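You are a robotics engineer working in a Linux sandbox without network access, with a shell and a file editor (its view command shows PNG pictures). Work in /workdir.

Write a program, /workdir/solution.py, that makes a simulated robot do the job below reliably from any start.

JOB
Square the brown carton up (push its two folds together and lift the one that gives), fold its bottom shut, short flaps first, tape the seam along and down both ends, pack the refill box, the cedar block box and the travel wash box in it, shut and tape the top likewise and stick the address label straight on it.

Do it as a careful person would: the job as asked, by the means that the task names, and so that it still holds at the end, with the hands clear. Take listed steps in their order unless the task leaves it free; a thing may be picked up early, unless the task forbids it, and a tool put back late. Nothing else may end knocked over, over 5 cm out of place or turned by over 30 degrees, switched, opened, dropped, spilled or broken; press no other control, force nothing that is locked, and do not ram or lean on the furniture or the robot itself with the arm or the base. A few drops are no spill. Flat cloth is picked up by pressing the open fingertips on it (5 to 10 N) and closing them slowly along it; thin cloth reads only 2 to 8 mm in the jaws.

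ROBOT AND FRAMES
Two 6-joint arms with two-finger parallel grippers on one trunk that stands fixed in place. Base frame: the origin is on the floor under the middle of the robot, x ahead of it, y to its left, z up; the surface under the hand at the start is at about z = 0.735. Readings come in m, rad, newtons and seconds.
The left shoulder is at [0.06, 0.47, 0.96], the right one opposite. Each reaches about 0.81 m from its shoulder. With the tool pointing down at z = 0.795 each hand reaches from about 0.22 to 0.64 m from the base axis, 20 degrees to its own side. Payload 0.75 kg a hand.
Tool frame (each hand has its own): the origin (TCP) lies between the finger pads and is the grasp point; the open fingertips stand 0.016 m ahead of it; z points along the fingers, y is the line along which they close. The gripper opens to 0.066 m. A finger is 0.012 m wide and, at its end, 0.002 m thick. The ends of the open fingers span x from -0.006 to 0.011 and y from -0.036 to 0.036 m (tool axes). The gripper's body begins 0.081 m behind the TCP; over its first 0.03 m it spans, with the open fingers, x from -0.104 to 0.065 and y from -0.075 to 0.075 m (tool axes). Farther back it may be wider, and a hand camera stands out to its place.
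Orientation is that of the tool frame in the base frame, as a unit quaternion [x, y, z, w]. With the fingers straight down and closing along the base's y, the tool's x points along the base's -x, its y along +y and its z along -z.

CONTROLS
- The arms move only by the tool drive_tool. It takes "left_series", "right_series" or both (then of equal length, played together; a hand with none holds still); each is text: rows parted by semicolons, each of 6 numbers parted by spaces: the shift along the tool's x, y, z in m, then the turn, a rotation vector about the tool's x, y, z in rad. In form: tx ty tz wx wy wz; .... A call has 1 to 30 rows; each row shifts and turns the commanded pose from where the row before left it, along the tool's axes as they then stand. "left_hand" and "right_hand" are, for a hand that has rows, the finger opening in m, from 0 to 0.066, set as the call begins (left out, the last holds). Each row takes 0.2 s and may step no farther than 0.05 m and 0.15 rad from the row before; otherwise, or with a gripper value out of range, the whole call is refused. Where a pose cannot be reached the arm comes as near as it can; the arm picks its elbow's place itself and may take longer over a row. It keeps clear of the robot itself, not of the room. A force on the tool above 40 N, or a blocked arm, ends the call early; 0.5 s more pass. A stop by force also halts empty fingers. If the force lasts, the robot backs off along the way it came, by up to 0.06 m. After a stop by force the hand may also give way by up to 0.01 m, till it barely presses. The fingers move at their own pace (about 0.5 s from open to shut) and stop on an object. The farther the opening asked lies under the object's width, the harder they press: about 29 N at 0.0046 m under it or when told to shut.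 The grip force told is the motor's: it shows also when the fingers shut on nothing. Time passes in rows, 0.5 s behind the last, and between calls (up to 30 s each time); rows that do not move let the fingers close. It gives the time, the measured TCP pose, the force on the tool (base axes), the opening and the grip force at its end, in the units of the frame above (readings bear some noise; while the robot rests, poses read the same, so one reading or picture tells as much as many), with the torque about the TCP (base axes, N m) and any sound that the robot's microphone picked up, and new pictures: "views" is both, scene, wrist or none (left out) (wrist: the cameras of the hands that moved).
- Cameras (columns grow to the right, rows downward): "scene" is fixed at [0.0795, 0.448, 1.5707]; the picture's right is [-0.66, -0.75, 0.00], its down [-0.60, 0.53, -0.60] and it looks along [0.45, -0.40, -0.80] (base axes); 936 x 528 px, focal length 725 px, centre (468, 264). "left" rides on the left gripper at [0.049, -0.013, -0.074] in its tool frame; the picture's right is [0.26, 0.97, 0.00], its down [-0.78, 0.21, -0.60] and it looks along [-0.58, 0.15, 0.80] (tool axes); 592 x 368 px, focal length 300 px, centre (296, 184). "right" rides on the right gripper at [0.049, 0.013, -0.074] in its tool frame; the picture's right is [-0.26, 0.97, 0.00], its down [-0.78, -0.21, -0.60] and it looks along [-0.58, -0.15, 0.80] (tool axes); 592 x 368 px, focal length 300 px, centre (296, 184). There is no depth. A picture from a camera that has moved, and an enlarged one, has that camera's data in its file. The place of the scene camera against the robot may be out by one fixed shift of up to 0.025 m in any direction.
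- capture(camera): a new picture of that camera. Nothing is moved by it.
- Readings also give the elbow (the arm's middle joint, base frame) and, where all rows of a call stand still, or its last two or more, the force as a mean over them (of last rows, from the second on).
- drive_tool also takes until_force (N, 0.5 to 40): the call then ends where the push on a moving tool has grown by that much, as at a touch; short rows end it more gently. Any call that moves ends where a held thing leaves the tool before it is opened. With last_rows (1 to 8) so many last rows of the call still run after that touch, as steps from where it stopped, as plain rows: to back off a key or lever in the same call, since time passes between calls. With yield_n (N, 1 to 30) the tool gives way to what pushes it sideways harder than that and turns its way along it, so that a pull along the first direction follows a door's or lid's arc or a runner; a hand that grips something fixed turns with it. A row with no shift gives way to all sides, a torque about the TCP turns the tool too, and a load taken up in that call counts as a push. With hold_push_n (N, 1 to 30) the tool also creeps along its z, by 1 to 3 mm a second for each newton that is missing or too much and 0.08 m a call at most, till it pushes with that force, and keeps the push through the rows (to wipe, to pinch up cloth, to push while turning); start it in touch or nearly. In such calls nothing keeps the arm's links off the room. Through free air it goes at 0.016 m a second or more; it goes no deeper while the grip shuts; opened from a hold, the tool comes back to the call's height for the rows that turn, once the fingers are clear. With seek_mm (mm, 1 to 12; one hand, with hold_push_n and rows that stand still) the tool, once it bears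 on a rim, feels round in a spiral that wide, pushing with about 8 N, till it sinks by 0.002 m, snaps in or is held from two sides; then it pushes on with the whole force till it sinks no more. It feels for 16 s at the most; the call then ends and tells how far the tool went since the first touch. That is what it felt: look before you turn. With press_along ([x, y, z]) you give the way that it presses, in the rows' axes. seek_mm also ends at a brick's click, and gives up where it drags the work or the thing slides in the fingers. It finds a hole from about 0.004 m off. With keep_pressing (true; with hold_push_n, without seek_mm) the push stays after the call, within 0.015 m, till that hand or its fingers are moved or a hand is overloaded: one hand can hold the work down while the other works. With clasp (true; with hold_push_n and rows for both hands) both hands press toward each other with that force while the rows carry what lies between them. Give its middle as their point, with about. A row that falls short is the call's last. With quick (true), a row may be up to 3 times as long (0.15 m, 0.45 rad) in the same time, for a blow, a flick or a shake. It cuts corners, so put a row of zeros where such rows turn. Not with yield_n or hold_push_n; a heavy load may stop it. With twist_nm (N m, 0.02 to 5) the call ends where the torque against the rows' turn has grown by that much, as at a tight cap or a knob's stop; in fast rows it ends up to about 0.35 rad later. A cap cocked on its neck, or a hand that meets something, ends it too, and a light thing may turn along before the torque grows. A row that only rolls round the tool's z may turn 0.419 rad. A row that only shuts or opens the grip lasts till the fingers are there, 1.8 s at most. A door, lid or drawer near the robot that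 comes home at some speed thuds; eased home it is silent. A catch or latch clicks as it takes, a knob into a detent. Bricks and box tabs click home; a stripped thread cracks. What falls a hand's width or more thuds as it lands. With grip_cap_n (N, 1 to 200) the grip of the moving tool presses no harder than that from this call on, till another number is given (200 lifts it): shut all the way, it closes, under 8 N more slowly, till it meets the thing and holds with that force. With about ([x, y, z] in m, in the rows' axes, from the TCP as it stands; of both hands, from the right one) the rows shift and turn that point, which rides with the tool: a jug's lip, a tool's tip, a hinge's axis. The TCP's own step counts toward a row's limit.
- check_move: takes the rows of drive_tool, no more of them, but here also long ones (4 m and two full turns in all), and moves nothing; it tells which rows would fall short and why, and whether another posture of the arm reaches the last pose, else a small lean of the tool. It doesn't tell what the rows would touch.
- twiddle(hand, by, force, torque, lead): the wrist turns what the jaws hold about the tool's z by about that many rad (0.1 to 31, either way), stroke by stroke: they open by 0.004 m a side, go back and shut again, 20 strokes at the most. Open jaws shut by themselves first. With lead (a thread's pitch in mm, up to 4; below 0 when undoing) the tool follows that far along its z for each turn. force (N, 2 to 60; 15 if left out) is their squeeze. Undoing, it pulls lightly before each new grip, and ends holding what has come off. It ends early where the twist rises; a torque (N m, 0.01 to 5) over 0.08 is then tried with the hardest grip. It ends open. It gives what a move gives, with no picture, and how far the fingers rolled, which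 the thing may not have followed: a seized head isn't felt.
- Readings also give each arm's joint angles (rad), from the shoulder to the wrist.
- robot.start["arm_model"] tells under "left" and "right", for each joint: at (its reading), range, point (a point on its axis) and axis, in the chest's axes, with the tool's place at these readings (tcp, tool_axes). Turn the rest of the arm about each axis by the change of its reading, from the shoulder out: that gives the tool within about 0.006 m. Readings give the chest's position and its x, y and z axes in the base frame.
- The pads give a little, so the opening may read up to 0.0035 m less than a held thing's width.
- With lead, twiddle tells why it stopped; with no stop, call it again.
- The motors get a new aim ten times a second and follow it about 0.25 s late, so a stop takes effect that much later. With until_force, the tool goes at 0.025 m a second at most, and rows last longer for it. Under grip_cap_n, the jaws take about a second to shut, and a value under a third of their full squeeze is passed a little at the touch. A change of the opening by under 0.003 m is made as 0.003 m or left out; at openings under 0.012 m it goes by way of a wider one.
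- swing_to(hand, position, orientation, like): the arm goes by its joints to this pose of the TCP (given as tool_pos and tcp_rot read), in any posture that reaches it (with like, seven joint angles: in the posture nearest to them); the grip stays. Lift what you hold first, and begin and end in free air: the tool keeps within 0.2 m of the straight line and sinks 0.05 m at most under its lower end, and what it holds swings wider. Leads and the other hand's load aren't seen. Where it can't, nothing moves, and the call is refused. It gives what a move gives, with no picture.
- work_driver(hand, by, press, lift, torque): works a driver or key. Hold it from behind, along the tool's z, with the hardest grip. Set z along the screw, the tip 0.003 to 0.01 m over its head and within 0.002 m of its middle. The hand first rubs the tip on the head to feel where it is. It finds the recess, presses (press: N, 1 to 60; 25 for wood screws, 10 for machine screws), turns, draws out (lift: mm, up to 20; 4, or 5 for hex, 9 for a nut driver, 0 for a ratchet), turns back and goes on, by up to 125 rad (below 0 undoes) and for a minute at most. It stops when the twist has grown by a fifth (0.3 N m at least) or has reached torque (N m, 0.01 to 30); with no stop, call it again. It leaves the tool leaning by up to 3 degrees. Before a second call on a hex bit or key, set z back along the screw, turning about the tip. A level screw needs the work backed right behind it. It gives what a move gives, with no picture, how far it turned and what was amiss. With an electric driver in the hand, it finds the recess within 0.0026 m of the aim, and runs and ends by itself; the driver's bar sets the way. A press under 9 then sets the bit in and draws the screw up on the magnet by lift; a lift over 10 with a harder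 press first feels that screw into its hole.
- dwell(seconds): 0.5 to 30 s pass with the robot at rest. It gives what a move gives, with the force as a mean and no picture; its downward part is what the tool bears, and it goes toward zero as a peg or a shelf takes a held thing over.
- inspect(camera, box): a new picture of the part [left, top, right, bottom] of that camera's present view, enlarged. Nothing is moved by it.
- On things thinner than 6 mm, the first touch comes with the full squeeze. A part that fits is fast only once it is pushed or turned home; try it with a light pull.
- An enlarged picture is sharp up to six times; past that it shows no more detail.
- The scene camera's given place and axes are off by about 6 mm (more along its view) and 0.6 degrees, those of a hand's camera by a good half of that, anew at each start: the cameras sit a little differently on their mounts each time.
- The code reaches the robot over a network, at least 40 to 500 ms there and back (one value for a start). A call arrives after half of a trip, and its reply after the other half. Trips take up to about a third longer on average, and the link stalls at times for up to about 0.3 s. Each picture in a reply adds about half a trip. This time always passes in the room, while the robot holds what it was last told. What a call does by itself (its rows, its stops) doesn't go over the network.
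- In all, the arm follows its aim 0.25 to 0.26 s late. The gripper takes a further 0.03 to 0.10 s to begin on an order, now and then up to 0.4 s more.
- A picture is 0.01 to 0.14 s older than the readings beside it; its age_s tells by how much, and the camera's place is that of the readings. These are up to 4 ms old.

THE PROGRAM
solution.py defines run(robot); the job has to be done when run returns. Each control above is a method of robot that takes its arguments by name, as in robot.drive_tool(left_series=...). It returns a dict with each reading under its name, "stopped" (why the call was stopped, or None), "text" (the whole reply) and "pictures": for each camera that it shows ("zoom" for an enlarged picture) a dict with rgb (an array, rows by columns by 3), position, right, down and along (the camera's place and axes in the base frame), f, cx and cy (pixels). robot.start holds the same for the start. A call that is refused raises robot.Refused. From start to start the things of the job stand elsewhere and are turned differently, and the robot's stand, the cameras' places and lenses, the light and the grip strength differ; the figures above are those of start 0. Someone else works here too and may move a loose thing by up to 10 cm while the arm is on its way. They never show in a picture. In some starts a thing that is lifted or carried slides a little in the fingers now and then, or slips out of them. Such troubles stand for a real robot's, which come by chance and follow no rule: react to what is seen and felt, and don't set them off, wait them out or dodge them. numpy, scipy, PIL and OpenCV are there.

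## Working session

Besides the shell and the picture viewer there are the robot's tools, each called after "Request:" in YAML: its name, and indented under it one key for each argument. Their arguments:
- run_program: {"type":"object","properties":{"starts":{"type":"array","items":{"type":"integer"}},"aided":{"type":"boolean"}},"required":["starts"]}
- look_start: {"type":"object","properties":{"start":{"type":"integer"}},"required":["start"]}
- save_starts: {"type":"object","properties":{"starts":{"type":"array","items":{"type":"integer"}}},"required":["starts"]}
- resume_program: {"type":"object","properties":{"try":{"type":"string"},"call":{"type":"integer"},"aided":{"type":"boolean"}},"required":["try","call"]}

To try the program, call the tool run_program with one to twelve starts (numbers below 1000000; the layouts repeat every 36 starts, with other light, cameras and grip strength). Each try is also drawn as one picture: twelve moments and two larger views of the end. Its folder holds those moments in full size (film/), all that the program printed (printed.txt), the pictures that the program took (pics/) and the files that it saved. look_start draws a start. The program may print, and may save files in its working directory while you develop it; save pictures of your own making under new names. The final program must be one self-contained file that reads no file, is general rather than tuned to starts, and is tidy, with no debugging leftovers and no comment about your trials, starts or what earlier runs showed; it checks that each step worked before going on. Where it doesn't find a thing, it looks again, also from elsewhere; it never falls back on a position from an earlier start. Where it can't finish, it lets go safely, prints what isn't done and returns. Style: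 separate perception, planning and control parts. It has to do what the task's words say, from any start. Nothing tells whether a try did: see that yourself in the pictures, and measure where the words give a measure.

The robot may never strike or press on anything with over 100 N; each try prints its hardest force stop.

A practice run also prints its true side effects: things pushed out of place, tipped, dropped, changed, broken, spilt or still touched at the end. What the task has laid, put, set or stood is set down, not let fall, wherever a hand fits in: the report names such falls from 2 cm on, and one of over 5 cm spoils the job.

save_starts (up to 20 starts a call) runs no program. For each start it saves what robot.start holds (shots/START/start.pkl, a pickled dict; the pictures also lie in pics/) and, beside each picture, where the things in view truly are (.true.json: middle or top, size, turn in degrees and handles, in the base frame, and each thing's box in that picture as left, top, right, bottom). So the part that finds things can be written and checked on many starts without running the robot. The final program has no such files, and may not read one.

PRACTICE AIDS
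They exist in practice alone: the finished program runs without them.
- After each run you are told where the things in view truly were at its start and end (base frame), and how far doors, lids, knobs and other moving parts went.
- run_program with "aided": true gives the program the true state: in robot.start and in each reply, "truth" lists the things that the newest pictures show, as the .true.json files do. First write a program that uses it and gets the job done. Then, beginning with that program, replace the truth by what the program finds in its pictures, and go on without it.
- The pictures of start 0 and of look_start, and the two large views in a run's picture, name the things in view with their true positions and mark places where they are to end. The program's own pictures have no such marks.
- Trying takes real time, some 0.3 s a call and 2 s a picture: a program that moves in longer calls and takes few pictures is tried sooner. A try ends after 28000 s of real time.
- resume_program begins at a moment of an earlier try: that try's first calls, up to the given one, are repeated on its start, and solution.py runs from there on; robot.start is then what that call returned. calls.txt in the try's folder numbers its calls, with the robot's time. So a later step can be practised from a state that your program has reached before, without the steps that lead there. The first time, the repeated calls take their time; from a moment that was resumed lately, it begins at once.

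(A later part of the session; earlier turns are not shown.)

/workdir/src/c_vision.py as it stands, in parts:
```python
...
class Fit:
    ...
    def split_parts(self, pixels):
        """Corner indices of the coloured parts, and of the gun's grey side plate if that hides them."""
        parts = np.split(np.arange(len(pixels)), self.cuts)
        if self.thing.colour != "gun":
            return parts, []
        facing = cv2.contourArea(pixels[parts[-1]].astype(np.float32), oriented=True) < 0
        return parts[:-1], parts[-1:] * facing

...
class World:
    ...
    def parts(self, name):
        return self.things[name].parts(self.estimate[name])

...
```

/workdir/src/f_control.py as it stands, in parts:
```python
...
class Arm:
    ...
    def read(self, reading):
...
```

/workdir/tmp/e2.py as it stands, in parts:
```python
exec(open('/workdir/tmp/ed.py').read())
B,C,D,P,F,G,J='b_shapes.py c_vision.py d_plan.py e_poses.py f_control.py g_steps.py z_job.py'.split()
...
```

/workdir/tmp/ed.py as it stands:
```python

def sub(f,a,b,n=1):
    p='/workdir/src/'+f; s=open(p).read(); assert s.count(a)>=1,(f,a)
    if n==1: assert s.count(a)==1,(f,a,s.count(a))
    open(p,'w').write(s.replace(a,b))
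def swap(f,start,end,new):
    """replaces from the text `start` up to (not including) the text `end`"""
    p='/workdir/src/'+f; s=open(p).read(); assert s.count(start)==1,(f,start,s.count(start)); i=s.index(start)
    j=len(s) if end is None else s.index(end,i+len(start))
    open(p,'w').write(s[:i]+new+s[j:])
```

```bash
cd /workdir && cat src/f_control.py; cat tmp/t_off.py
```

```text
# ----------------------------------------------------------------------------
# Control: soft arms that follow paths and press with a wanted force
# ----------------------------------------------------------------------------
JOINT_STIFFNESS = vec(78, 400, 160, 80, 110, 20)
JOINT_LAG = vec(4.5, 12.5, 8, 2.8, 2.2, 4.5) * 1e-3
Payload = namedtuple("Payload", "weight centre contact")
NO_PAYLOAD = Payload(0, ZERO, ZERO)
GUN_PAYLOAD = Payload(5, GUN_IN_HAND.p + 0.01 * GUN_IN_HAND.R[:, 0], ROLLER_IN_HAND)
HANGING_PAYLOAD = Payload(5, ZERO, ZERO)


def between(first, second, share):
    return Pose(first.p + share * (second.p - first.p),
                first.R @ turn(share * turn_between(first.R, second.R)))


def step_count(first, second, shift, angle):
    return max(1, int(np.ceil(max(np.linalg.norm(second.p - first.p) / shift,
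                                  np.linalg.norm(turn_between(first.R, second.R)) / angle) - 1e-6)))


class Arm:
    """What one arm was told and what it reads. Poses and `joints` are true ones, not the motors'."""

    def __init__(self, hand, world, reading):
        self.hand, self.world = hand, world
        self.read(reading)
        self.goal, self.trim = self.motors, np.zeros(6)
        self.carry(None)
        self.stopped()

    def carry(self, name, balls=(), payload=NO_PAYLOAD):
        """Takes up what the hand holds, and the balls that cover it."""
        self.cargo, self.held, self.payload = name, balls, payload
        self.width, self.origin = self.opening, self.aim
        self.world.known.discard(name)

    def read(self, reading):
        hand = self.hand
        pose = Pose(vec(*reading[hand + "_tool_pos"]),
                    Rotation.from_quat(reading[hand + "_tcp_rot"]).as_matrix())
        self.motors = nearest_posture(hand, pose, np.delete(reading[hand + "_joint angles"], 2))
        self.opening = reading[hand + "_grip_width"]
        self.squeeze = reading[hand + "_grasp_force"]
        self.felt = vec(*reading[hand + "_wrist_force"])

    @property
    def joints(self):
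        return self.world.true_joints(self.hand, self.motors)

    @property
    def aimed_joints(self):
        return self.world.true_joints(self.hand, self.goal)

    @property
    def pose(self):
        return tool_pose(self.hand, self.joints)

    @property
    def aim(self):
        return tool_pose(self.hand, self.aimed_joints)

    @property
    def tips(self):
        return self.pose.p + FINGERTIP * self.pose.R[:, 2]

    @property
    def push(self):
        """The force with which the hand, or what it holds, presses; reckoned from how far the joints give."""
        lever = self.aim.R @ self.payload.contact
        slopes = jacobian(self.hand, self.goal)
        give = (slopes[:3] + np.cross(slopes[3:].T, lever).T).T / (JOINT_STIFFNESS * JOINT_LAG)[:, None]
        return self.force + np.linalg.lstsq(give, (self.goal - self.motors) / JOINT_LAG, rcond=None)[0]

    def motors_for(self, joints):
        return 2 * joints - self.world.true_joints(self.hand, joints)

    def command_for(self, goal, way, force):
        """The pose to command so that the arm, with its sag and friction, gets to the goal and presses."""
        rotation = tool_pose(self.hand, goal).R
        weight, centre, contact = self.payload
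        load = np.r_[force + weight * Z,
                     np.cross(rotation @ contact, force) + np.cross(rotation @ centre, weight * Z)]
        stretch = UPPER_ARM * np.sin(goal[1] + UPPER_ARM_BEND) + FOREARM * np.sin(goal[1] + goal[2])
        sag = vec(0, 0.015 + 0.052 * (stretch - 0.45), 0.008, 0, 0.004, 0)
        joints = goal + JOINT_LAG * way - sag + self.trim + jacobian(self.hand, goal).T @ load / JOINT_STIFFNESS
        return tool_pose(self.hand, np.clip(joints, JOINT_LOW + vec(0.01, 0.01, 0.19, 0.01, 0.01, 0.01),
                                            JOINT_HIGH - 0.01))

    def plan(self, goals, force):
        """Goal, way of the joints and command for each row, while the force goes to the given one."""
        rows, last, way = [], self.goal, self.way
        for count, goal in enumerate(goals, 1):
            way = np.clip(way + np.clip((goal - last) / 0.002, -1, 1), -1, 1)
            pressing = self.force + (force - self.force) * count / len(goals)
            rows.append((goal, way, self.command_for(goal, way, pressing)))
            last = goal
        return rows

    def stopped(self, on_line=None):
        """Takes up that the robot has set the command back to about where the tool is."""
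        self.goal, self.way, self.force, self.in_step = self.motors, np.zeros(6), NO_FORCE, False
        measured = tool_pose(self.hand, self.motors)
        if on_line is None:
            self.command = between(measured, self.command_for(self.motors, self.way, NO_FORCE), 0.5)
        else:
            first, second = on_line
            line = second.p - first.p
            self.command = Pose(first.p + line * ((measured.p - first.p) @ line) / (line @ line + 1e-10), second.R)


class Control:
    def __init__(self, robot, world):
        self.robot, self.world = robot, world
        self.arms = {hand: Arm(hand, world, robot.start) for hand in HANDS}
        self.planner = Planner(world, self.arms)
        self.sounds = []

    def call(self, tool, **arguments):
        try:
            reply = getattr(self.robot, tool)(**arguments)
        except self.robot.Refused as refusal:
            raise Failed(f"the robot refused a call: {refusal}") from refusal
        if "left_tool_pos" in reply:
            for arm in self.arms.values():
                arm.read(reply)
        for line in re.findall(r"heard: (.*)", reply["text"]):
            self.sounds += line.split(", ")
        return reply

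    def view(self, picture, camera):
        return self.world.view(picture, camera, {hand: arm.motors for hand, arm in self.arms.items()},
                               {hand: arm.opening for hand, arm in self.arms.items()})

    def capture(self, camera):
        return self.view(self.call("capture", camera=camera)["pictures"][camera], camera)

    def get_in_step(self, hand):
        """Gives the arm an absolute command, so that the rows after it start from a known pose."""
        arm = self.arms[hand]
        command = arm.command_for(arm.goal, arm.way, NO_FORCE)
        with contextlib.suppress(Failed):
            self.call("swing_to", hand=hand, position=command.p.tolist(),
                      orientation=Rotation.from_matrix(command.R).as_quat().tolist(),
                      like=np.insert(arm.goal, 2, 0).tolist())
            arm.command, arm.in_step = command, True

    def play(self, goals, grip=None, force=None, **options):
        """Runs the arms through equally many sets of motor angles. Tells whether they got to the end."""
        arms = [self.arms[hand] for hand in goals]
        grip, force = grip or {}, force or {}
        plans = [arm.plan(goals[arm.hand], force.get(arm.hand, arm.force)) for arm in arms]
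        rows = [[(arm.goal, arm.way, arm.command) for arm in arms]]
        for row in zip(*plans):
            last = rows[-1]
            count = max(step_count(old[2], new[2], 0.048, 0.145) for old, new in zip(last, row))
            rows += [[(new[0], new[1], between(old[2], new[2], part / count)) for old, new in zip(last, row)]
                     for part in range(1, count + 1)]
        for arm in arms:
            arm.force = force.get(arm.hand, arm.force)
        for start in range(0, len(rows) - 1, 30):
            chunk = rows[start:start + 31]
            for index, arm in enumerate(arms):
                poses = [row[index][2] for row in chunk]
                options[arm.hand + "_series"] = "; ".join(
                    " ".join(f"{value:.6f}" for value in np.r_[(new.p - old.p) @ old.R, turn_between(old.R, new.R)])
                    for old, new in zip(poses, poses[1:]))
                if arm.hand in grip:
                    options[arm.hand + "_hand"] = grip[arm.hand]
                arm.goal, arm.way, arm.command = chunk[-1][index]
            reply = self.call("drive_tool", views="none", **options)
            dev_motion(arms, reply)
            halt = reply["stopped"] or ""
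            short = [arm for arm in arms if f"{arm.hand} hand out of reach" in reply["text"]]
            for index, arm in enumerate(arms):
                if "row's line" in halt:
                    row = int(re.search(r"row (\d+)", halt).group(1))
                    arm.stopped((chunk[row - 1][index][2], chunk[row][index][2]))
                elif halt or arm in short:
                    arm.stopped()
            for arm in arms:
                self.check_hold(arm, "left the tool" in halt)
            if halt or short:
                return False
        return True

    def check_hold(self, arm, in_doubt):
        """Fails if the fingers have shut on nothing where they held a thing."""
        cargo = arm.cargo
        if not cargo or arm.width < 0.001:
            return
        if in_doubt:
            still = "; ".join(["0 0 0 0 0 0"] * 4)
            self.call("drive_tool", views="none", **{arm.hand + "_series": still, arm.hand + "_hand": 0})
        if arm.opening < max(arm.width - 0.012, 0.4 * arm.width):
            self.world.lose(cargo, arm.tips)
            arm.carry(None)
            raise Failed(f"the {cargo} slipped out of the hand")

    def move_both(self, paths, speed=0.03, turning=0.12, hold=0, **options):
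        """Moves the tools along straight lines through their poses; speeds are in m and rad per row."""
        paths = {hand: [self.arms[hand].aim] + ([path] if isinstance(path, Pose) else list(path))
                 for hand, path in paths.items()}
        joints = {hand: [self.arms[hand].aimed_joints] for hand in paths}
        for leg in range(len(next(iter(paths.values()))) - 1):
            count = max(step_count(*path[leg:leg + 2], speed, turning) for path in paths.values())
            for hand, path in paths.items():
                for part in range(1, count + 1):
                    pose = between(*path[leg:leg + 2], part / count)
                    joints[hand].append(nearest_posture(hand, pose, joints[hand][-1]))
        goals = {hand: [self.arms[hand].motors_for(q) for q in series[1:] + series[-1:] * hold]
                 for hand, series in joints.items()}
        arrived = self.play(goals, **options)
        for hand, path in paths.items():
            if not arrived and np.linalg.norm(self.arms[hand].pose.p - path[-1].p) > 0.03:
                raise Failed(f"the {hand} hand was stopped on its way")
        return arrived

    def move(self, hand, path, grip=None, force=None, **options):
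        return self.move_both({hand: path}, grip=None if grip is None else {hand: grip},
                              force=None if force is None else {hand: force}, **options)

    def shift(self, hand, shift, **options):
        return self.move(hand, shifted(self.arms[hand].aim, shift), **options)

    def stay(self, hands, rows, **options):
        """Keeps the aim while the grip or the force changes."""
        return self.play({hand: [self.arms[hand].goal] * rows for hand in hands}, **options)

    def grip(self, hand, opening, rows=4, most=200):
        """Opens or shuts the fingers, which press with `most` newtons at the most from then on."""
        self.stay([hand], rows, grip={hand: opening}, grip_cap_n=most)

    def settle(self, *hands, tolerance=0.0015):
        """Trims the command until the tools, in free air, are where they are aimed."""
        for _ in range(2):
            arms = [arm for arm in map(self.arms.get, hands) if np.linalg.norm(arm.pose.p - arm.aim.p) > tolerance]
            for arm in arms:
                error = arm.goal - arm.motors
                error[np.abs(error) < 0.002] = 0
                arm.trim = arm.trim + np.clip(error * np.where(error * arm.way > 0, 0.9, 0.6), -0.03, 0.03)
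                arm.way = np.where(error, np.sign(error), arm.way)
            if arms:
                self.stay([arm.hand for arm in arms], 1)

    def touch_down(self, hands, most=0.026):
        """Goes on lowering tools in short steps until each stays behind, and then aims at that height."""
        def lag(hand):
            return self.arms[hand].pose.p[2] - self.arms[hand].aim.p[2]

        least = {hand: lag(hand) for hand in hands}
        for _ in range(int(most / 0.002)):
            dev("  lag", [(lag(hand), self.arms[hand].felt[2]) for hand in hands])
            least = {hand: min(least[hand], lag(hand)) for hand in hands}
            free = [hand for hand in hands if lag(hand) < least[hand] + 0.0035]
            if not free:
                self.move_both({hand: shifted(self.arms[hand].aim, lag(hand) * Z) for hand in hands})
                return
            self.move_both({hand: shifted(self.arms[hand].aim, -0.002 * Z) for hand in free})
        raise Failed("the hand found nothing to touch")

    def lower_onto(self, hand, pose):
        """Lowers a tool to a pose in short steps, but only until what it holds comes to rest on something."""
        arm = self.arms[hand]
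        start, least = arm.aim, np.inf
        for share in np.linspace(0, 1, step_count(start, pose, 0.003, 0.05) + 1)[1:]:
            self.move(hand, between(start, pose, share))
            lag = arm.pose.p[2] - arm.aim.p[2]
            least = min(least, lag)
            if lag > least + 0.003:
                self.shift(hand, lag * Z)
                return

    def travel(self, hand, target, grip=None, ignore=(), flipped=False):
        """Goes round everything to a pose or to true joint angles."""
        arm = self.arms[hand]
        end = postures(hand, target)[flipped] if isinstance(target, Pose) else target
        if joint_margin(end) < 0:
            raise Failed(f"the {hand} arm cannot take the pose it needs")
        for _ in range(3):
            if not arm.in_step:
                self.get_in_step(hand)
            arm.opening = max(arm.opening, grip or 0)
            stops = [arm.aimed_joints] + self.planner.route(hand, arm.aimed_joints, end, ignore)
            line = np.vstack([joint_line(a, b, 0.01)[1:] for a, b in zip(stops, stops[1:])])
            poses, picked = tool_pose(hand, np.vstack([stops[0], line])), [0]
            for index in range(1, len(line)):
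                last = picked[-1]
                if (np.linalg.norm(poses.p[index] - poses.p[last]) > 0.033
                        or np.vdot(poses.R[index], poses.R[last]) < 1 + 2 * np.cos(0.115)
                        or np.abs(line[index] - line[last]).max() > 0.13):
                    picked.append(index)
            goals = [arm.motors_for(line[index - 1]) for index in picked[1:] + [len(line)]]
            arm.trim = np.zeros(6)
            arrived = self.play({hand: goals}, None if grip is None else {hand: grip}, {hand: NO_FORCE})
            if arrived and np.abs(arm.motors - arm.goal).max() < 0.3:
                return
            arm.stopped()
        raise Failed(f"the {hand} arm did not get where it was sent")


class Eyes:
    """Takes pictures, from other places if need be, and brings the estimate up to date."""

    def __init__(self, control):
        self.control, self.world, self.planner = control, control.world, control.planner
        self.random = np.random.default_rng(3)

    def examine(self, view, names, **options):
        found = {name for name in names if self.world.see(view, name, **options)}
        dev_seen(self.world, view, names, found)
        return found

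    def zoom(self, points):
        """An enlarged scene picture that shows the points."""
        view = self.control.view(self.control.robot.start["pictures"]["scene"], "scene")
        pixels = view.project(self.world.camera_pose(view), points)[0]
        size = vec(*view.size[::-1])
        half = size * np.clip(((np.ptp(pixels, axis=0) + 40) / size).max(), 0.2, 0.99) / 2
        middle = np.clip((pixels.min(0) + pixels.max(0)) / 2, half, size - half - 1)
        box = [int(value) for value in np.r_[middle - half, middle + half]]
        return self.control.view(self.control.call("inspect", camera="scene", box=box)["pictures"]["zoom"], "scene")

    def glance(self, hand, name):
        """Looks at a thing from where the hand is, and trusts this picture over the earlier ones."""
        self.world.estimate.loosen(name, np.r_[0.002, 0.002, 0.01, np.zeros(len(self.world.estimate[name]) - 3)])
        return bool(self.examine(self.control.capture(hand), [name]))

    def look(self, hand, points, roam=0.0, distance=0.3, side=ZERO):
        """A picture of a place from near the present posture or, with `roam`, from a varied one."""
        arm = self.control.arms[hand]
        near, narrow = arm.joints, arm.opening < 0.05 and not arm.cargo
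        if roam or side.any() or near[4] < 0:
            tips = flat(0.6 * points.mean(0) + 0.4 * SHOULDER[hand]) + 1.02 * Z
            near = postures(hand, Pose(tips, DOWN))[0]
            near = near + roam * self.random.uniform(-1, 1, 6) * vec(0.3, 0.3, 0.4, 1.2, 0.6, 2)
        near = np.clip(near, JOINT_LOW + 0.3, JOINT_HIGH - 0.3)
        near[4] = max(near[4], 0.3)
        loose = 1 + roam + 3 * side.any()
        self.control.travel(hand, self.planner.viewpoint(hand, points, near, distance, loose, side))
        self.control.stay([hand], 1 + 2 * narrow, grip={hand: WIDE_OPEN} if narrow else None)
        return self.control.capture(hand)

    def locate(self, name, hand):
        """Finds a thing again with a hand's camera; it need not be where it was."""
        for attempt in range(6):
            corners = self.world.corners(name)
            points = corners[::len(corners) // 24 + 1]
            if attempt:
                self.examine(self.control.capture("scene"), [name])
                self.world.estimate.loosen(name, self.world.estimate.spread(name) + 0.003 * attempt)
            if self.examine(self.look(hand, points, min(attempt / 2, 1), 0.3 + 0.03 * attempt), [name]):
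                return
        raise Failed(f"the {name} is not to be found")

    def search(self, name):
        """Looks for a thing that has fallen, and from three more sides at how it lies; tells whether it was found."""
        def hand_for(point):
            hand = "left" if point[1] > -0.03 else "right"
            self.control.travel(OTHER[hand], PARKED[OTHER[hand]])
            return hand

        for attempt in range(10):
            spot = self.world.fallen[name] + 0.04 * min(attempt, 5) * heading(2.4 * attempt)
            spot[0] = np.clip(spot[0], 0.3, 0.65)
            if attempt == 1:
                for hand in HANDS:
                    self.control.travel(hand, PARKED[hand])
                views = [self.control.capture("scene")]
            else:
                views = [self.look(hand_for(spot), TABLE_PATCH + spot, 1, 0.38)]
            guesses = self.world.guesses(views[0], name)
            dev_guess(self.world, views[0], guesses)
            if not guesses:
                continue
            corners = guesses[0].thing.corners(guesses[0].estimate[name])
            hand = hand_for(corners.mean(0))
            for slew in (0, 1.3, -1.3):
                side = swing(Z, heading(bearing(SHOULDER[hand] - corners.mean(0)) + slew), 30)
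                views.append(self.look(hand, corners[::len(corners) // 24 + 1], distance=0.32, side=side))
            best = self.world.best_guess(views, name)
            dev_guess(self.world, views[-1], [best] * (best.share > 0))
            if best.share > 0.45:
                self.world.accept(best)
                return True
        return False


exec(open('/workdir/tmp/ld.py').read())
import time
def go(run,k,files,name):
    global SPY
    st=job_of(run,k); w=st[0].world
    SPY=namedtuple('S','n truth')(0,st[2]); w.things['gun']=tape_gun()
    views=[view_of(st,f'/workdir/runs/{run}/pics/{f}.png') for f in files]
    t=time.time(); b=w.best_guess(views,name); dev_guess(w,views[-1],[b]*(b.share>0)); print('  cpu',time.time()-t)
go('091_start140','T257',['295_right','298_right','301_right','305_right'],'gun')
fs=[f.split('/')[-1][:-4] for f in sorted(glob.glob('/workdir/runs/091_start101/pics/*right.png'))]; print(fs[5:20])
ks=sorted(int(f.split('T')[-1][:-4]) for f in glob.glob('/workdir/runs/091_start101/stateT*.pkl')); print(ks)
go('091_start101','T164',fs[7:11],'gun')
go('091_start101','T164',fs[11:15],'gun')
```

```bash
cd /workdir && python3 - <<'E'
exec(open('tmp/ed.py').read())
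sub('src/f_control.py','[best] * (best.share > 0)','[best] * int(best.share > 0)')
sub('src/c_vision.py','return parts[:-1], parts[-1:] * facing','return parts[:-1], parts[-1:] if facing else []')
E
sed -i 's/\[b\]\*(b.share>0)/[b]*int(b.share>0)/' tmp/t_off.py; cat tmp/ld.py; timeout 550 python3 tmp/t_off.py 2>&1 | tail -50
```

```text
import sys,json,pickle,glob; sys.path.insert(0,'/workdir'); import build
OPT={}
exec(build.source(dev=True)); exec(open('/workdir/dev/shim.py').read())
from PIL import Image
def job_of(run,k): return Un(open(f'/workdir/runs/{run}/state{k}.pkl','rb')).load()
def view_of(st,path):
    job,pics=st[0],st[3]; cam=path.split('_')[-1][:-4]; j=json.load(open(path[:-3]+'json')); j=j.get('camera',j) if isinstance(j.get('camera'),dict) else j
    p=dict(j,rgb=np.array(Image.open(path).convert('RGB')))
    joints={h:postures(h,PARKED[h])[0] for h in HANDS}
    if cam in HANDS:
        s=pickle.load(open('/workdir/shots/0/start.pkl','rb')); t=Pose(vec(*s[cam+'_tool_pos']),Rotation.from_quat(s[cam+'_tcp_rot']).as_matrix()); q=s['pictures'][cam]
        M=Pose(t.R.T@(vec(*q['position'])-t.p),t.R.T@frame(vec(*q['along']),vec(*q['right'])))
        R=frame(vec(*p['along']),vec(*p['right']))@M.R.T; joints[cam]=postures(cam,Pose(vec(*p['position'])-R@M.p,R))[0]
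    return job.world.view(p,cam if cam in HANDS else 'scene',joints,{h:0.066 for h in HANDS})
0   guess 1 0.66 [ 287 -419  -83    0   -4   -2] | 2 0.16 [ 282 -404  -91    9   -5   -4] T ([0.289, -0.42, 0.762], -83.0, 176)
  cpu 23.02311372756958
['023_right', '181_right', '201_right', '205_right', '209_right', '212_right', '215_right', '220_right', '223_right', '226_right', '230_right', '234_right', '238_right', '243_right', '246_right']
[56, 70, 116, 164, 280, 284, 288, 292, 296]
0   guess 2 0.82 [ 353 -595  233    1   -1    2] | 1 0.32 [ 477 -580  179    7  -17    2] T ([0.356, -0.592, 0.784], -126.0, 90)
  cpu 22.806790590286255
0   guess 2 0.81 [ 353 -594 -127   -1    0    1] | 3 0.47 [ 354 -596 -127    1    2   -6] T ([0.356, -0.592, 0.784], -126.0, 90)
  cpu 28.526252031326294Traceback (most recent call last):
  File "<stdin>", line 2, in <module>
  File "<string>", line 3, in sub
FileNotFoundError: [Errno 2] No such file or directory: '/workdir/src/src/f_control.py'
```

```bash
cd /workdir && cat src/d_plan.py src/z_job.py dev/shim.py
```

```text
# ----------------------------------------------------------------------------
# Planning: free ways for the arms, and places to look from
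# ----------------------------------------------------------------------------
Obstacle = namedtuple("Obstacle", "pose low high")
BASE_FRAME = Pose(np.zeros(3), np.eye(3))
FURNITURE = [Obstacle(BASE_FRAME, vec(-2, -2, 0), vec(2, 2, TABLE)),
             Obstacle(BASE_FRAME, vec(-2, -2, 0), vec(0.17, 2, 0.82)),
             Obstacle(BASE_FRAME, vec(-2, -2, 0), vec(2, -0.7, 3))]
SOUGHT_HEIGHT = {"leaflet": 0.27, "carton": 0.28, "gun": 0.11}
TABLE_PATCH = block(vec(0.2, 0.26, 0))[::2]
JOINT_COST = vec(1.5, 1.5, 1.2, 0.6, 0.8, 0.4)
HAND_CAMERA = {hand: Pose(vec(0.049, 0.013 * side, -0.074),
                          frame(vec(-0.58, -0.15 * side, 0.8), vec(-0.26 * side, 0.97, 0)))
               for hand, side in MIRROR.items()}


def joint_line(start, end, step):
    count = int(np.abs((end - start) * JOINT_COST).max() / step) + 1
    return np.linspace(start, end, count + 1)


def around(pose, corners):
    local = (corners - pose.p) @ pose.R
    return Obstacle(pose, local.min(0), local.max(0))


def room(hand, centres, radii, obstacles):
    """Least distance of an arm's balls from the obstacles, and of its hand from its own base."""
    centres, radii = centres[..., 2:, :], radii[2:]
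    base = np.linalg.norm(centres - SHOULDER[hand] + 0.06 * Z, axis=-1) - 0.1
    gaps = [np.where(np.arange(len(radii)) > 7, base, 1)]
    for pose, low, high in obstacles:
        local = (centres - pose.p) @ pose.R
        outside = np.maximum(low - local, local - high)
        gaps.append(np.linalg.norm(np.maximum(outside, 0), axis=-1) + np.minimum(outside.max(-1), 0))
    return (np.min(gaps, 0) - radii).min(-1)


class Planner:
    def __init__(self, world, arms):
        self.world, self.arms = world, arms
        self.random = np.random.default_rng(2)

    def obstacles(self, ignore):
        found = list(FURNITURE)
        for name, region in self.world.sought.items():
            height = SOUGHT_HEIGHT.get(name, 0.08)
            found.append(Obstacle(BASE_FRAME, *np.c_[region.x, region.y, (0, TABLE + height)]))
        for name in sorted(self.world.known.difference(ignore)):
            pose, corners = self.world.place(name), self.world.corners(name)
            if name == "leaflet":
                face = Pose((corners[0] + corners[2]) / 2, frame(corners[1] - corners[0], pose.R[:, 0]))
                found.append(Obstacle(face, vec(-0.21, 0, 0), vec(0.21, 0.3, 0.297)))
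            elif name == "gun":
                found += [around(pose, pose.p + part @ pose.R.T) for part in self.world.things[name].pieces]
            else:
                found.append(around(pose, corners))
        return found

    def clearance(self, hand, joints, ignore=(), opening=None):
        """Least distance of an arm, and of what it holds, from everything else, for each posture."""
        arm, other = self.arms[hand], self.arms[OTHER[hand]]
        centres, radii = arm_balls(hand, np.atleast_2d(joints), opening or arm.opening, arm.held)
        others, sizes = arm_balls(other.hand, other.joints, other.opening, other.held)
        apart = (np.linalg.norm(centres[:, :, None] - others, axis=-1) - sizes).min(-1) - radii
        return np.minimum(room(hand, centres, radii, self.obstacles(ignore)), apart.min(-1) - 0.01)

    def can_take(self, hand, pose, opening, obstacles, margin=0.003):
        """Whether an arm by itself can comfortably take a pose."""
        joints = postures(hand, pose)[0]
        return (reach(hand, pose) < 0.593 and joint_margin(joints) > 0.1 and joints[4] > 0.25
                and room(hand, *arm_balls(hand, joints, opening), obstacles) > margin)

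    def over_table(self, hand, joints):
        """How far what a hand holds keeps from the table's edges, where it could fall to the floor."""
        held = self.arms[hand].held
        if not len(held):
            return np.ones(len(joints))
        middle = arm_balls(hand, joints, 0, held)[0][:, -len(held):].mean(1)
        return np.minimum(middle[:, 0] - TABLE_NEAR_EDGE, TABLE_LEFT_EDGE - middle[:, 1]) - 0.04

    def route(self, hand, start, end, ignore=()):
        """Postures between which the arm may move by its joints, the last one being `end`."""
        def clearance(joints):
            return self.clearance(hand, joints, ignore)[:, None]

        def both(joints):
            return np.c_[clearance(joints), self.over_table(hand, joints)]

        for gaps, spread in ((both, 0.3), (both, 0.5), (clearance, 0.5), (clearance, 0.8)):
            stops = self.try_route(start, end, gaps, spread)
            if stops:
                return stops
        raise Failed(f"there is no free way for the {hand} arm")

    def try_route(self, start, end, gaps, spread, margin=0.035):
        """A way through up to two random postures on which all gaps stay over the margin, but for near its ends."""
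        ends = np.array([start, end])
        tight = gaps(ends) - 0.004

        def free(first, second):
            line = joint_line(first, second, 0.05)
            away = np.abs((line[:, None] - ends) * JOINT_COST).max(-1, keepdims=True)
            return bool((gaps(line) > np.minimum((tight + 0.06 * away).min(1), margin)).all())

        def length(*stops):
            return np.linalg.norm(np.diff(stops, axis=0) * JOINT_COST, axis=1).sum()

        if free(start, end):
            return [end]
        share = np.clip(self.random.uniform(-0.3, 1.3, (600, 1)), 0, 1)
        scatter = self.random.normal(0, spread, (600, 6)) * self.random.uniform(0.3, 1, (600, 1))
        vias = np.clip(start + share * (end - start) + scatter, JOINT_LOW + 0.3, JOINT_HIGH - 0.3)
        if min(start[4], end[4]) > 0:
            vias[:, 4] = np.maximum(vias[:, 4], 0.25)
        firsts, lasts = [], []
        for via in sorted(vias[(gaps(vias) > margin).all(1)], key=lambda via: length(start, via, end))[:150]:
            reached, leads = free(start, via), free(via, end)
            if reached and leads:
                return [via, end]
            firsts += [via] * reached
            lasts += [via] * leads
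        pairs = sorted(itertools.product(firsts[:12], lasts[:12]), key=lambda pair: length(start, *pair, end))
        return next(([*pair, end] for pair in pairs if free(*pair)), None)

    def viewpoint(self, hand, points, near, distance, loose, side):
        """A free posture, as like `near` as may be, in which the hand's camera shows the points from that side."""
        mount = HAND_CAMERA[hand]

        def cost(joints):
            tool = tool_pose(hand, joints)
            local = ((points - tool.p[:, None]) @ tool.R - mount.p) @ mount.R
            depth = np.maximum(local[..., 2], 0.02)
            across, down = local[..., 0] / depth, local[..., 1] / depth
            beyond = (np.maximum(np.abs(across) - 0.8, 0) + np.maximum(-down - 0.5, 0)
                      + np.maximum(down + 0.15 - 0.35 * ramp(-np.abs(across), -0.4, -0.2), 0))
            sight = tool.p + tool.R @ mount.p - points.mean(0)
            aside = np.linalg.norm(side) - sight @ side / np.linalg.norm(sight, axis=1)
            return (12 * aside + 18 * np.minimum(beyond, 1.5).mean(1) + 3 * np.log(depth.mean(1) / distance) ** 2
                    + np.square((joints - near) * JOINT_COST).sum(1) / loose
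                    + 300 * np.maximum(0.045 - self.clearance(hand, joints, opening=WIDE_OPEN), 0)
                    + 20 * np.maximum(0.3 - joints[:, 4] * np.sign(near[4]), 0))

        best = near[None]
        for spread in np.geomspace(0.6, 0.04, 9):
            tried = best[self.random.integers(len(best), size=250)] + self.random.normal(0, spread, (250, 6))
            tried = np.clip(np.vstack([best, tried]), JOINT_LOW + vec(0.15, 0.15, 0.55, 0.15, 0.15, 0.15),
                            JOINT_HIGH - 0.15)
            best = tried[np.argsort(cost(tried))[:15]]
        return best[0]


class Recovering(Taping, Filling):
    """What is done between a step that went wrong and its next attempt."""

    def withdraw(self):
        """Stops pressing, puts back what is still held, and takes the hands out of the work."""
        self.control.stay(HANDS, 2, force={hand: NO_FORCE for hand in HANDS})
        for action in (self.back_out, self.put_back, self.park):
            for hand in HANDS:
                with contextlib.suppress(Failed):
                    action(hand)

    def back_out(self, hand):
        arm = self.arms[hand]
        if not arm.cargo and 0.001 < arm.opening < 0.025:
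            self.control.grip(hand, 0.04)
        if self.planner.clearance(hand, arm.joints)[0] < 0.02:
            pose = backed_off(arm.pose, 0.055 - 0.04 * abs(arm.pose.R[2, 2]))
            self.control.move(hand, [pose, shifted(pose, max(TABLE + 0.29 - pose.p[2], 0) * Z)], speed=0.015)

    def put_back(self, hand):
        arm = self.arms[hand]
        if arm.cargo == "gun" and self.gun_hung_from:
            self.lay_hanging_gun(*self.gun_hung_from)
        elif arm.cargo == "gun":
            self.put_gun_back()
        elif arm.cargo not in (None, "label"):
            self.set_down(hand, arm.origin)

    def look_again(self):
        """Finds out how the carton now stands and where fallen things lie, and brings the gun back to its place."""
        if "carton" in self.world.known and self.world.carton.stance != "lying":
            loose_flaps = (self.estimate["carton"][4:] > 0.1) & (self.world.carton.stance not in self.joined)
            self.estimate.loosen("carton", np.r_[0.015, 0.015, 0.1, 0.05, 0.3 * loose_flaps])
            for hand in HANDS[::-1]:
                if not self.arms[hand].cargo:
                    self.eyes.locate("carton", hand)
                    self.park(hand)
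        for name in sorted(self.world.fallen):
            self.find_fallen(name)
        if self.gun_home is not None:
            self.restore_gun()

    def find_fallen(self, name):
        if name in PACKING and self.world.carton.stance == "upright" and self.is_packed(name):
            self.world.stop_seeking(name)
            self.packed.add(name)
            self.packed_anyhow = True
        elif not self.eyes.search(name):
            raise Failed(f"the {name} has fallen and is not to be found")

    def restore_gun(self):
        for _ in range(6):
            gun, place = self.world.things["gun"], self.layout.gun_place(self.gun_home)
            dev("restore", gun.rest, gun.level, self.estimate["gun"], place)
            if gun.level and gun.rest == 0 and (self.gun_is_at(place, 0.02) or self.gun_is_at(self.gun_home, 0.02)):
                return
            if abs(gun.attitude[2, 2]) < 0.5:
                self.topple_gun()
            elif self.layout.can_take_gun():
                home = self.gun_home
                self.take_gun()
                self.gun_home = home
                self.control.shift("right", 0.12 * Z)
                self.put_gun_back()
            else:
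                self.rehang_gun(place)
            if "gun" in self.world.fallen:
                self.find_fallen("gun")
            self.park("right")
        raise Failed("the tape gun could not be brought back to its place")

    def topple_gun(self):
        hand, poses = self.layout.toppling()
        self.control.travel(hand, poses[0], grip=0)
        self.control.settle(hand)
        self.world.lose("gun", self.world.place("gun").p)
        self.control.move(hand, poses[1:], speed=0.01)

    def rehang_gun(self, place):
        """Lifts the gun by the end of its handle until it hangs, and lays it down at a place on its proper side."""
        control, arm = self.control, self.arms["right"]
        take, lift, lay = self.layout.hang_holds(place)

        def gun():
            return self.world.things["gun"].own_axes(self.estimate["gun"])

        control.travel("right", shifted(hang_grasp(gun(), take), 0.08 * Z), grip=0.05)
        control.stay(["right"], 1)
        self.eyes.examine(control.capture("right"), ["gun"], may_have_moved=False)
        control.move("right", shifted(hang_grasp(gun(), take), 0.05 * Z))
        control.settle("right")
        if control.move("right", hang_grasp(gun(), take), speed=0.015):
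            control.settle("right")
            control.grip("right", 0, 5)
        dev("hang", take, lay, lift, arm.opening)
        if not self.holds("right", GUN_HANDLE):
            control.grip("right", 0.05)
            control.shift("right", 0.08 * Z)
            self.world.lose("gun", gun().p)
            return
        arm.carry("gun", [np.r_[-depth * Z @ arm.aim.R, radius] for depth, radius in HANGING_BALLS], HANGING_PAYLOAD)
        self.gun_hung_from = gun(), take
        control.shift("right", lift, speed=0.015)
        dev_zoom(arm.tips - 0.15 * Z, 0.3)
        self.lay_hanging_gun(tape_gun().own_axes(place), lay)

    def lay_hanging_gun(self, gun, hold):
        """Stands the hanging gun on its roller and lowers the handle in an arc."""
        control, arm = self.control, self.arms["right"]
        control.travel("right", shifted(hang_grasp(gun, hold, 90), 0.05 * Z))
        control.settle("right")
        control.move("right", hang_grasp(gun, hold, 90), speed=0.008)
        dev_zoom(arm.tips - 0.15 * Z, 0.3)
        arm.payload = HANGING_PAYLOAD._replace(weight=2.5)
        control.move("right", [hang_grasp(gun, hold, angle) for angle in range(80, -1, -10)], speed=0.015)
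        arm.carry(None)
        self.gun_hung_from = None
        self.world.lose("gun", gun.p)
        control.grip("right", 0.05)
        control.shift("right", 0.13 * Z)


class Job(Survey, Erecting, Labelling, Recovering):
    ATTEMPTS = 5

    def steps(self):
        return [("find the things", self.survey),
                ("make room for the carton", self.make_room),
                ("square the carton up", self.square_up),
                ("stand the carton bottom up", self.stand_up),
                ("fold the bottom's short flaps", self.fold_short_flaps),
                ("fold the bottom's long flaps", self.fold_long_flaps),
                ("tape the bottom", self.tape),
                ("turn the carton upright", self.turn_over),
                ("pack the three boxes", self.pack),
                ("fold the top's short flaps", self.fold_short_flaps),
                ("fold the top's long flaps", self.fold_long_flaps),
                ("tape the top", self.tape),
                ("stick the label on", self.stick_label),
                ("take the hands clear", self.clear_hands)]

    def clear_hands(self):
        for hand in HANDS:
            self.park(hand)

    def attempt(self, step):
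        """Does a step, anew after each trouble; gives the last trouble if it never worked."""
        trouble = None
        for _ in range(self.ATTEMPTS):
            try:
                if trouble:
                    self.look_again()
                step()
                return None
            except Failed as error:
                trouble = str(error)
                dev_trouble(trouble)
                self.withdraw()
                dev_save()
        return trouble


def run(robot):
    job = Job(robot)
    steps = job.steps()
    for done, (_, step) in enumerate(steps):
        trouble = job.attempt(step)
        if trouble:
            print(f"Stopped because {trouble}. Not done: " + "; ".join(name for name, _ in steps[done:]) + ".")
            return
    print("The carton is packed, taped and labelled.")
# ---- development only ----
import builtins, pickle, os, sys, time, traceback
np.set_printoptions(precision=4,suppress=True,linewidth=220)
_log=open('log.txt','w') if 'runs' in os.getcwd() else None
def log(*a): builtins.print(*a,file=_log,flush=True)
class Spy:
    def __init__(s,robot,n=0):
        s.robot=robot; s.start=robot.start; s.Refused=robot.Refused; s.n=n; s.truth={}; s.t=0; s.take(robot.start)
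    def take(s,r):
        s.t=r.get('time',s.t)
        for t in r.get('truth') or []: s.truth[t['name'].replace('brown carton','c')]=dict(t,at=s.n)
    def __getattr__(s,name):
        if name.startswith('__'): raise AttributeError(name)
        def f(**k):
            r=getattr(s.robot,name)(**k); s.n+=1; s.take(r)
            if r.get('stopped') and 'was asked' not in r['stopped']: log('   STOP',s.n,r['stopped'][:90])
            for l in r['text'].split('\n'):
                if 'reach' in l or ('heard' in l and set(l.split('heard: ')[1].split(', '))!={'rip'}): log('   !!',s.n,l[:170])
            return r
        return f
ALT=[]; SPY=None; JOB=None; FITS=[]
def fmt(v):
    if isinstance(v,dict): return ' '.join(fmt(x) for x in v.values())
    if isinstance(v,(list,tuple)): return ' '.join(fmt(x) for x in v)
    if isinstance(v,np.ndarray): return '['+' '.join(fmt(x) for x in v)+']'
    if isinstance(v,(float,np.floating)): return '%.1f'%(v*1000) if abs(v)<0.45 else '%.3g'%v
    return str(v)
def cstate():
    o=[]
    for n,t in SPY.truth.items():
        if t['at']!=SPY.n: continue
        if n=='c': o.append(f"C{t['centre']} y{t['yaw']:.0f} t{t['tilt']}")
        elif n.startswith('c ') and 'now' in t and abs(t['now'])>0.5 and n not in('c back wall','c right wall'): o.append(''.join(w[0] for w in n.split()[1:])+f"={t['now']:.0f}")
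    return ' '.join(sorted(o))
def dev(*a,truth=False):
    if truth and SPY.truth: SPY.capture(camera='scene')
    log(SPY.n,fmt(list(a)),cstate() if truth else '')
def dev_zoom(point,size):
    if SPY.truth:
        JOB.eyes.zoom(block(np.full(3,size),point)); log(SPY.n,'  zoom')
def dev_shot(cam):
    if SPY.truth: SPY.capture(camera=cam); log(SPY.n,'  shot',cam)
MOT=[]
def dev_motion(arms,r):
    for a in arms: MOT.append((SPY.n,a.hand,a.goal.copy(),a.way.copy(),a.trim.copy(),a.force.copy(),a.motors.copy(),a.payload.weight,a.felt.copy(),bool(r['stopped'])))
def box_truth(name,site):
    if not SPY.truth: return ''
    SPY.capture(camera='scene'); t=SPY.truth.get(name)
    if t is None or t['at']<SPY.n-1: return 'unseen'
    return [site.local(vec(*t['centre'])),'yaw',int(np.degrees(wrap(np.radians(t['yaw'])-site.state[2],np.pi))),'tilt',t['tilt']]
def gun_truth(site):
    if not SPY.truth or 'gun' not in OPT: return ''
    if 'cams' in OPT: SPY.capture(camera='right')
    if 'zoom' in OPT: JOB.eyes.zoom(block(np.full(3,0.24),site.at(0,0,site.top)))
    else: SPY.capture(camera='scene')
    g=SPY.truth['red tape gun']
    if g['at']<SPY.n-2: return 'unseen'
    t=true_state(JOB.world,'carton'); sh=''
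    if t is not None: sh=' c(%.0f %.0f %.0f)'%(*(1000*site.local(vec(*t[:2],0))[:2]),np.degrees(wrap(t[2]-site.state[2],np.pi)))
    u=-site.along; ey=site.across; d=vec(*g['centre'])-vec(*g['handles'][0])
    ga=np.arctan2(d@u,-d[2])+np.arctan2(0.017,0.0935); ro=np.arcsin(d@ey/0.0935)
    gx=unit((-Z*np.cos(ga)+u*np.sin(ga))*np.cos(ro)+ey*np.sin(ro)); gy=-u*np.cos(ga)-Z*np.sin(ga)
    r=site.local(vec(*g['centre'])+0.1415*gx-0.051*gy)-site.top*Z
    return '| gam %.0f roll %.0f tilt %d roller (%.0f %.0f %.0f)'%(np.degrees(ga),np.degrees(ro),g['tilt'],*(1000*r))+sh+(' T%d'%SPY.truth['c']['tilt'] if SPY.truth['c']['tilt']!=90 else '')+' '+' '.join(x for x in cstate().split() if x[:3] in (('bbf','fbf') if site.stance!='upright' else ('btf','ftf')) and x[-2:]!='90')
def dev_fit(w,name,fit,u,share): FITS.append((name,fit,u,share))
TN={'flat carton':'c','leaflet':'carton leaflet','gun':'red tape gun','label':'address label'}
def true_state(w,name):
    T=SPY.truth; fresh=lambda k: k in T and T[k]['at']==SPY.n
    if name=='carton' and w.carton.stance!='lying':
        for a,b in (('c','c back wall'),('c front top flap','c back top flap'),('c front bottom flap','c back bottom flap'),('c left wall','c right wall')):
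            if fresh(a) and fresh(b):
                k='pivot' if 'flap' in a else 'centre'; A,B=vec(*T[a].get(k,T[a]['centre'])),vec(*T[b].get(k,T[b]['centre']))
                return np.r_[(A+B)[:2]/2,np.radians(T['c']['yaw']) if fresh('c') else bearing(B-A) if 'left' in a else w.estimate[name][2]]
        return None
    k='c' if name=='carton' else TN.get(name,name)
    if fresh(k): return np.r_[T[k]['centre'][:2],np.radians(T[k]['yaw']+90*(name=='label'))]
def dev_seen(w,view,names,found):
    o=[]
    for n in names:
        f=[x for x in FITS if x[0]==n]
        if not f: continue
        t=true_state(w,n) if n in found else None; e=''
        if t is not None: d=w.estimate[n][:3]-t; e='(%.0f %.0f %.0f)'%(d[0]*1000,d[1]*1000,np.degrees(wrap(d[2],np.pi)))
        if n=='carton' and n in found: e+=' '+str(np.degrees(w.estimate[n][3:]).round().astype(int))
        o.append(f"{n[:3]}{'' if n in found else '?'}{'*'*(len(f)-1)} {max(x[3] for x in f):.2f}{e}")
    log(SPY.n,'  see',view.camera[0],' '.join(o) or f'none {list(names)[:1]}')
    if FITS and _log:
        sys.path.insert(0,'/workdir/dev'); im=np.clip(view.rgb,0,255).astype(np.uint8).copy()
        for n,fit,u,share in FITS:
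            for part in np.split(fit.corners(u)[0],fit.cuts): cv2.polylines(im,[cv2.convexHull(np.clip(part,-9e3,9e3).astype(np.int32))],True,(0,255,0) if n in found else (255,0,255),1)
        os.makedirs('fits',exist_ok=True); cv2.imwrite(f'fits/{SPY.n:04d}_{view.camera}.jpg',im[...,::-1])
    FITS.clear()
class Pk(pickle.Pickler):
    def persistent_id(s,o):
        if o is SPY: return 'SPY'
        if isinstance(o,type) and globals().get(o.__name__) is o: return o.__name__
class Un(pickle.Unpickler):
    def persistent_load(s,k): return globals()[k]
STEP=[0]
def save(tag,first):
    if _log: Pk(open(f'state{tag}.pkl','wb')).dump((JOB,SPY.n,SPY.truth,SPY.start['pictures'],first)); open(f'state{tag}.txt','w').write(str(SPY.n))
def dev_trouble(t):
    log('TROUBLE',SPY.n,'step',STEP[0],t,[f.name for f in traceback.extract_tb(sys.exc_info()[2])][1:6]); print('TROUBLE step',STEP[0],'call',SPY.n,t[:80])
def dev_save():
    if SPY.truth:
        SPY.capture(camera='scene')
        log(SPY.n,'  after',cstate(),[(n,t['centre'],t['yaw'],t['tilt']) for n,t in SPY.truth.items() if t['at']==SPY.n and TN.get('gun')*('gun' in JOB.world.sought)==n or n in JOB.world.sought])
    JOB._t=SPY.t; save(f'T{SPY.n}',STEP[0])
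def run(robot):
    global SPY,JOB
    SPY=Spy(robot); first=0
    if 'resume' in OPT:
        def miss(e): return sum(np.abs(np.delete(robot.start[h+'_joint angles'],2)-e[1][0].arms[h].motors).sum() for h in HANDS)+abs(robot.start['time']-getattr(e[1][0],'_t',robot.start['time']))
        k,(JOB,SPY.n,tr,pics,*rest)=min(((k,Un(open(f'/workdir/runs/{r}/state{k}.pkl','rb')).load()) for r,k in (x.split(':') for x in OPT['resume'].split(','))),key=miss)
        first=rest[0] if rest else int(k)+1; SPY.truth=dict(tr,**SPY.truth); SPY.start=dict(SPY.start,pictures=pics)
        again=k[0]=='T'
    else: JOB=Job(SPY); again=False
    steps=JOB.steps()
    if 'test' in globals(): steps=test(JOB,steps)
    if 'tries' in OPT: Job.ATTEMPTS=int(OPT['tries'])
    for k,(name,step) in list(enumerate(steps))[first:min(int(OPT.get('to',99))+1,first+int(OPT.get('n',99)))]:
        t=time.process_time(); STEP[0]=k
        if again and k==first:
            step=(lambda step,once=[1]: lambda: (once and once.pop() and JOB.look_again(),step()))(step)
        try:
            try: trouble=JOB.attempt(step)
            finally: _log and pickle.dump(MOT,open('motion.pkl','wb'))
        except Exception as e:
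            log('CRASH',k,name,repr(e),traceback.format_exc()[-900:]); print('CRASH',k,name,repr(e)); return
        if trouble: log('FAILED',k,name,trouble); print('FAILED',k,name,trouble); return
        log(f'=== {k} {name} done: call {SPY.n} t {SPY.t:.0f} cpu {time.process_time()-t:.0f}')
        JOB._t=SPY.t; save(k,k+1)
    print('ALL DONE')
def dev_guess(w,view,gs,final=True):
    if not final:
        ALT.append(gs[0]); return
    if ALT and gs: gs=gs+[g for g in sorted(ALT,key=lambda g:-g.share) if getattr(g.thing,'rest',0)!=getattr(gs[0].thing,'rest',0)][:1]
    ALT.clear()
    if not gs: log(SPY.n,'  guess none'); FITS.clear(); return
    n=gs[0].thing.name; t=SPY.truth.get(TN.get(n,n))
    log(SPY.n,'  guess',' | '.join('%s %.2f %s'%(getattr(g.thing,'rest',getattr(g.thing,'stance','')),g.share,(g.estimate[n][:6]*vec(1000,1000,57.3,57.3,57.3,1000)).round().astype(int)) for g in gs[:3]),'T',t and (t['centre'],t['yaw'],t['tilt']))
    if _log:
        im=np.clip(view.rgb,0,255).astype(np.uint8).copy(); g=gs[0]; pose=w.camera_pose(view,g.estimate)
        for part in g.thing.parts(g.estimate[n]): cv2.polylines(im,[cv2.convexHull(np.clip(view.project(pose,part)[0],-9e3,9e3).astype(np.int32))],True,(0,255,0),1)
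        os.makedirs('fits',exist_ok=True); cv2.imwrite(f'fits/{SPY.n:04d}_guess.jpg',im[...,::-1])
    FITS.clear()
```

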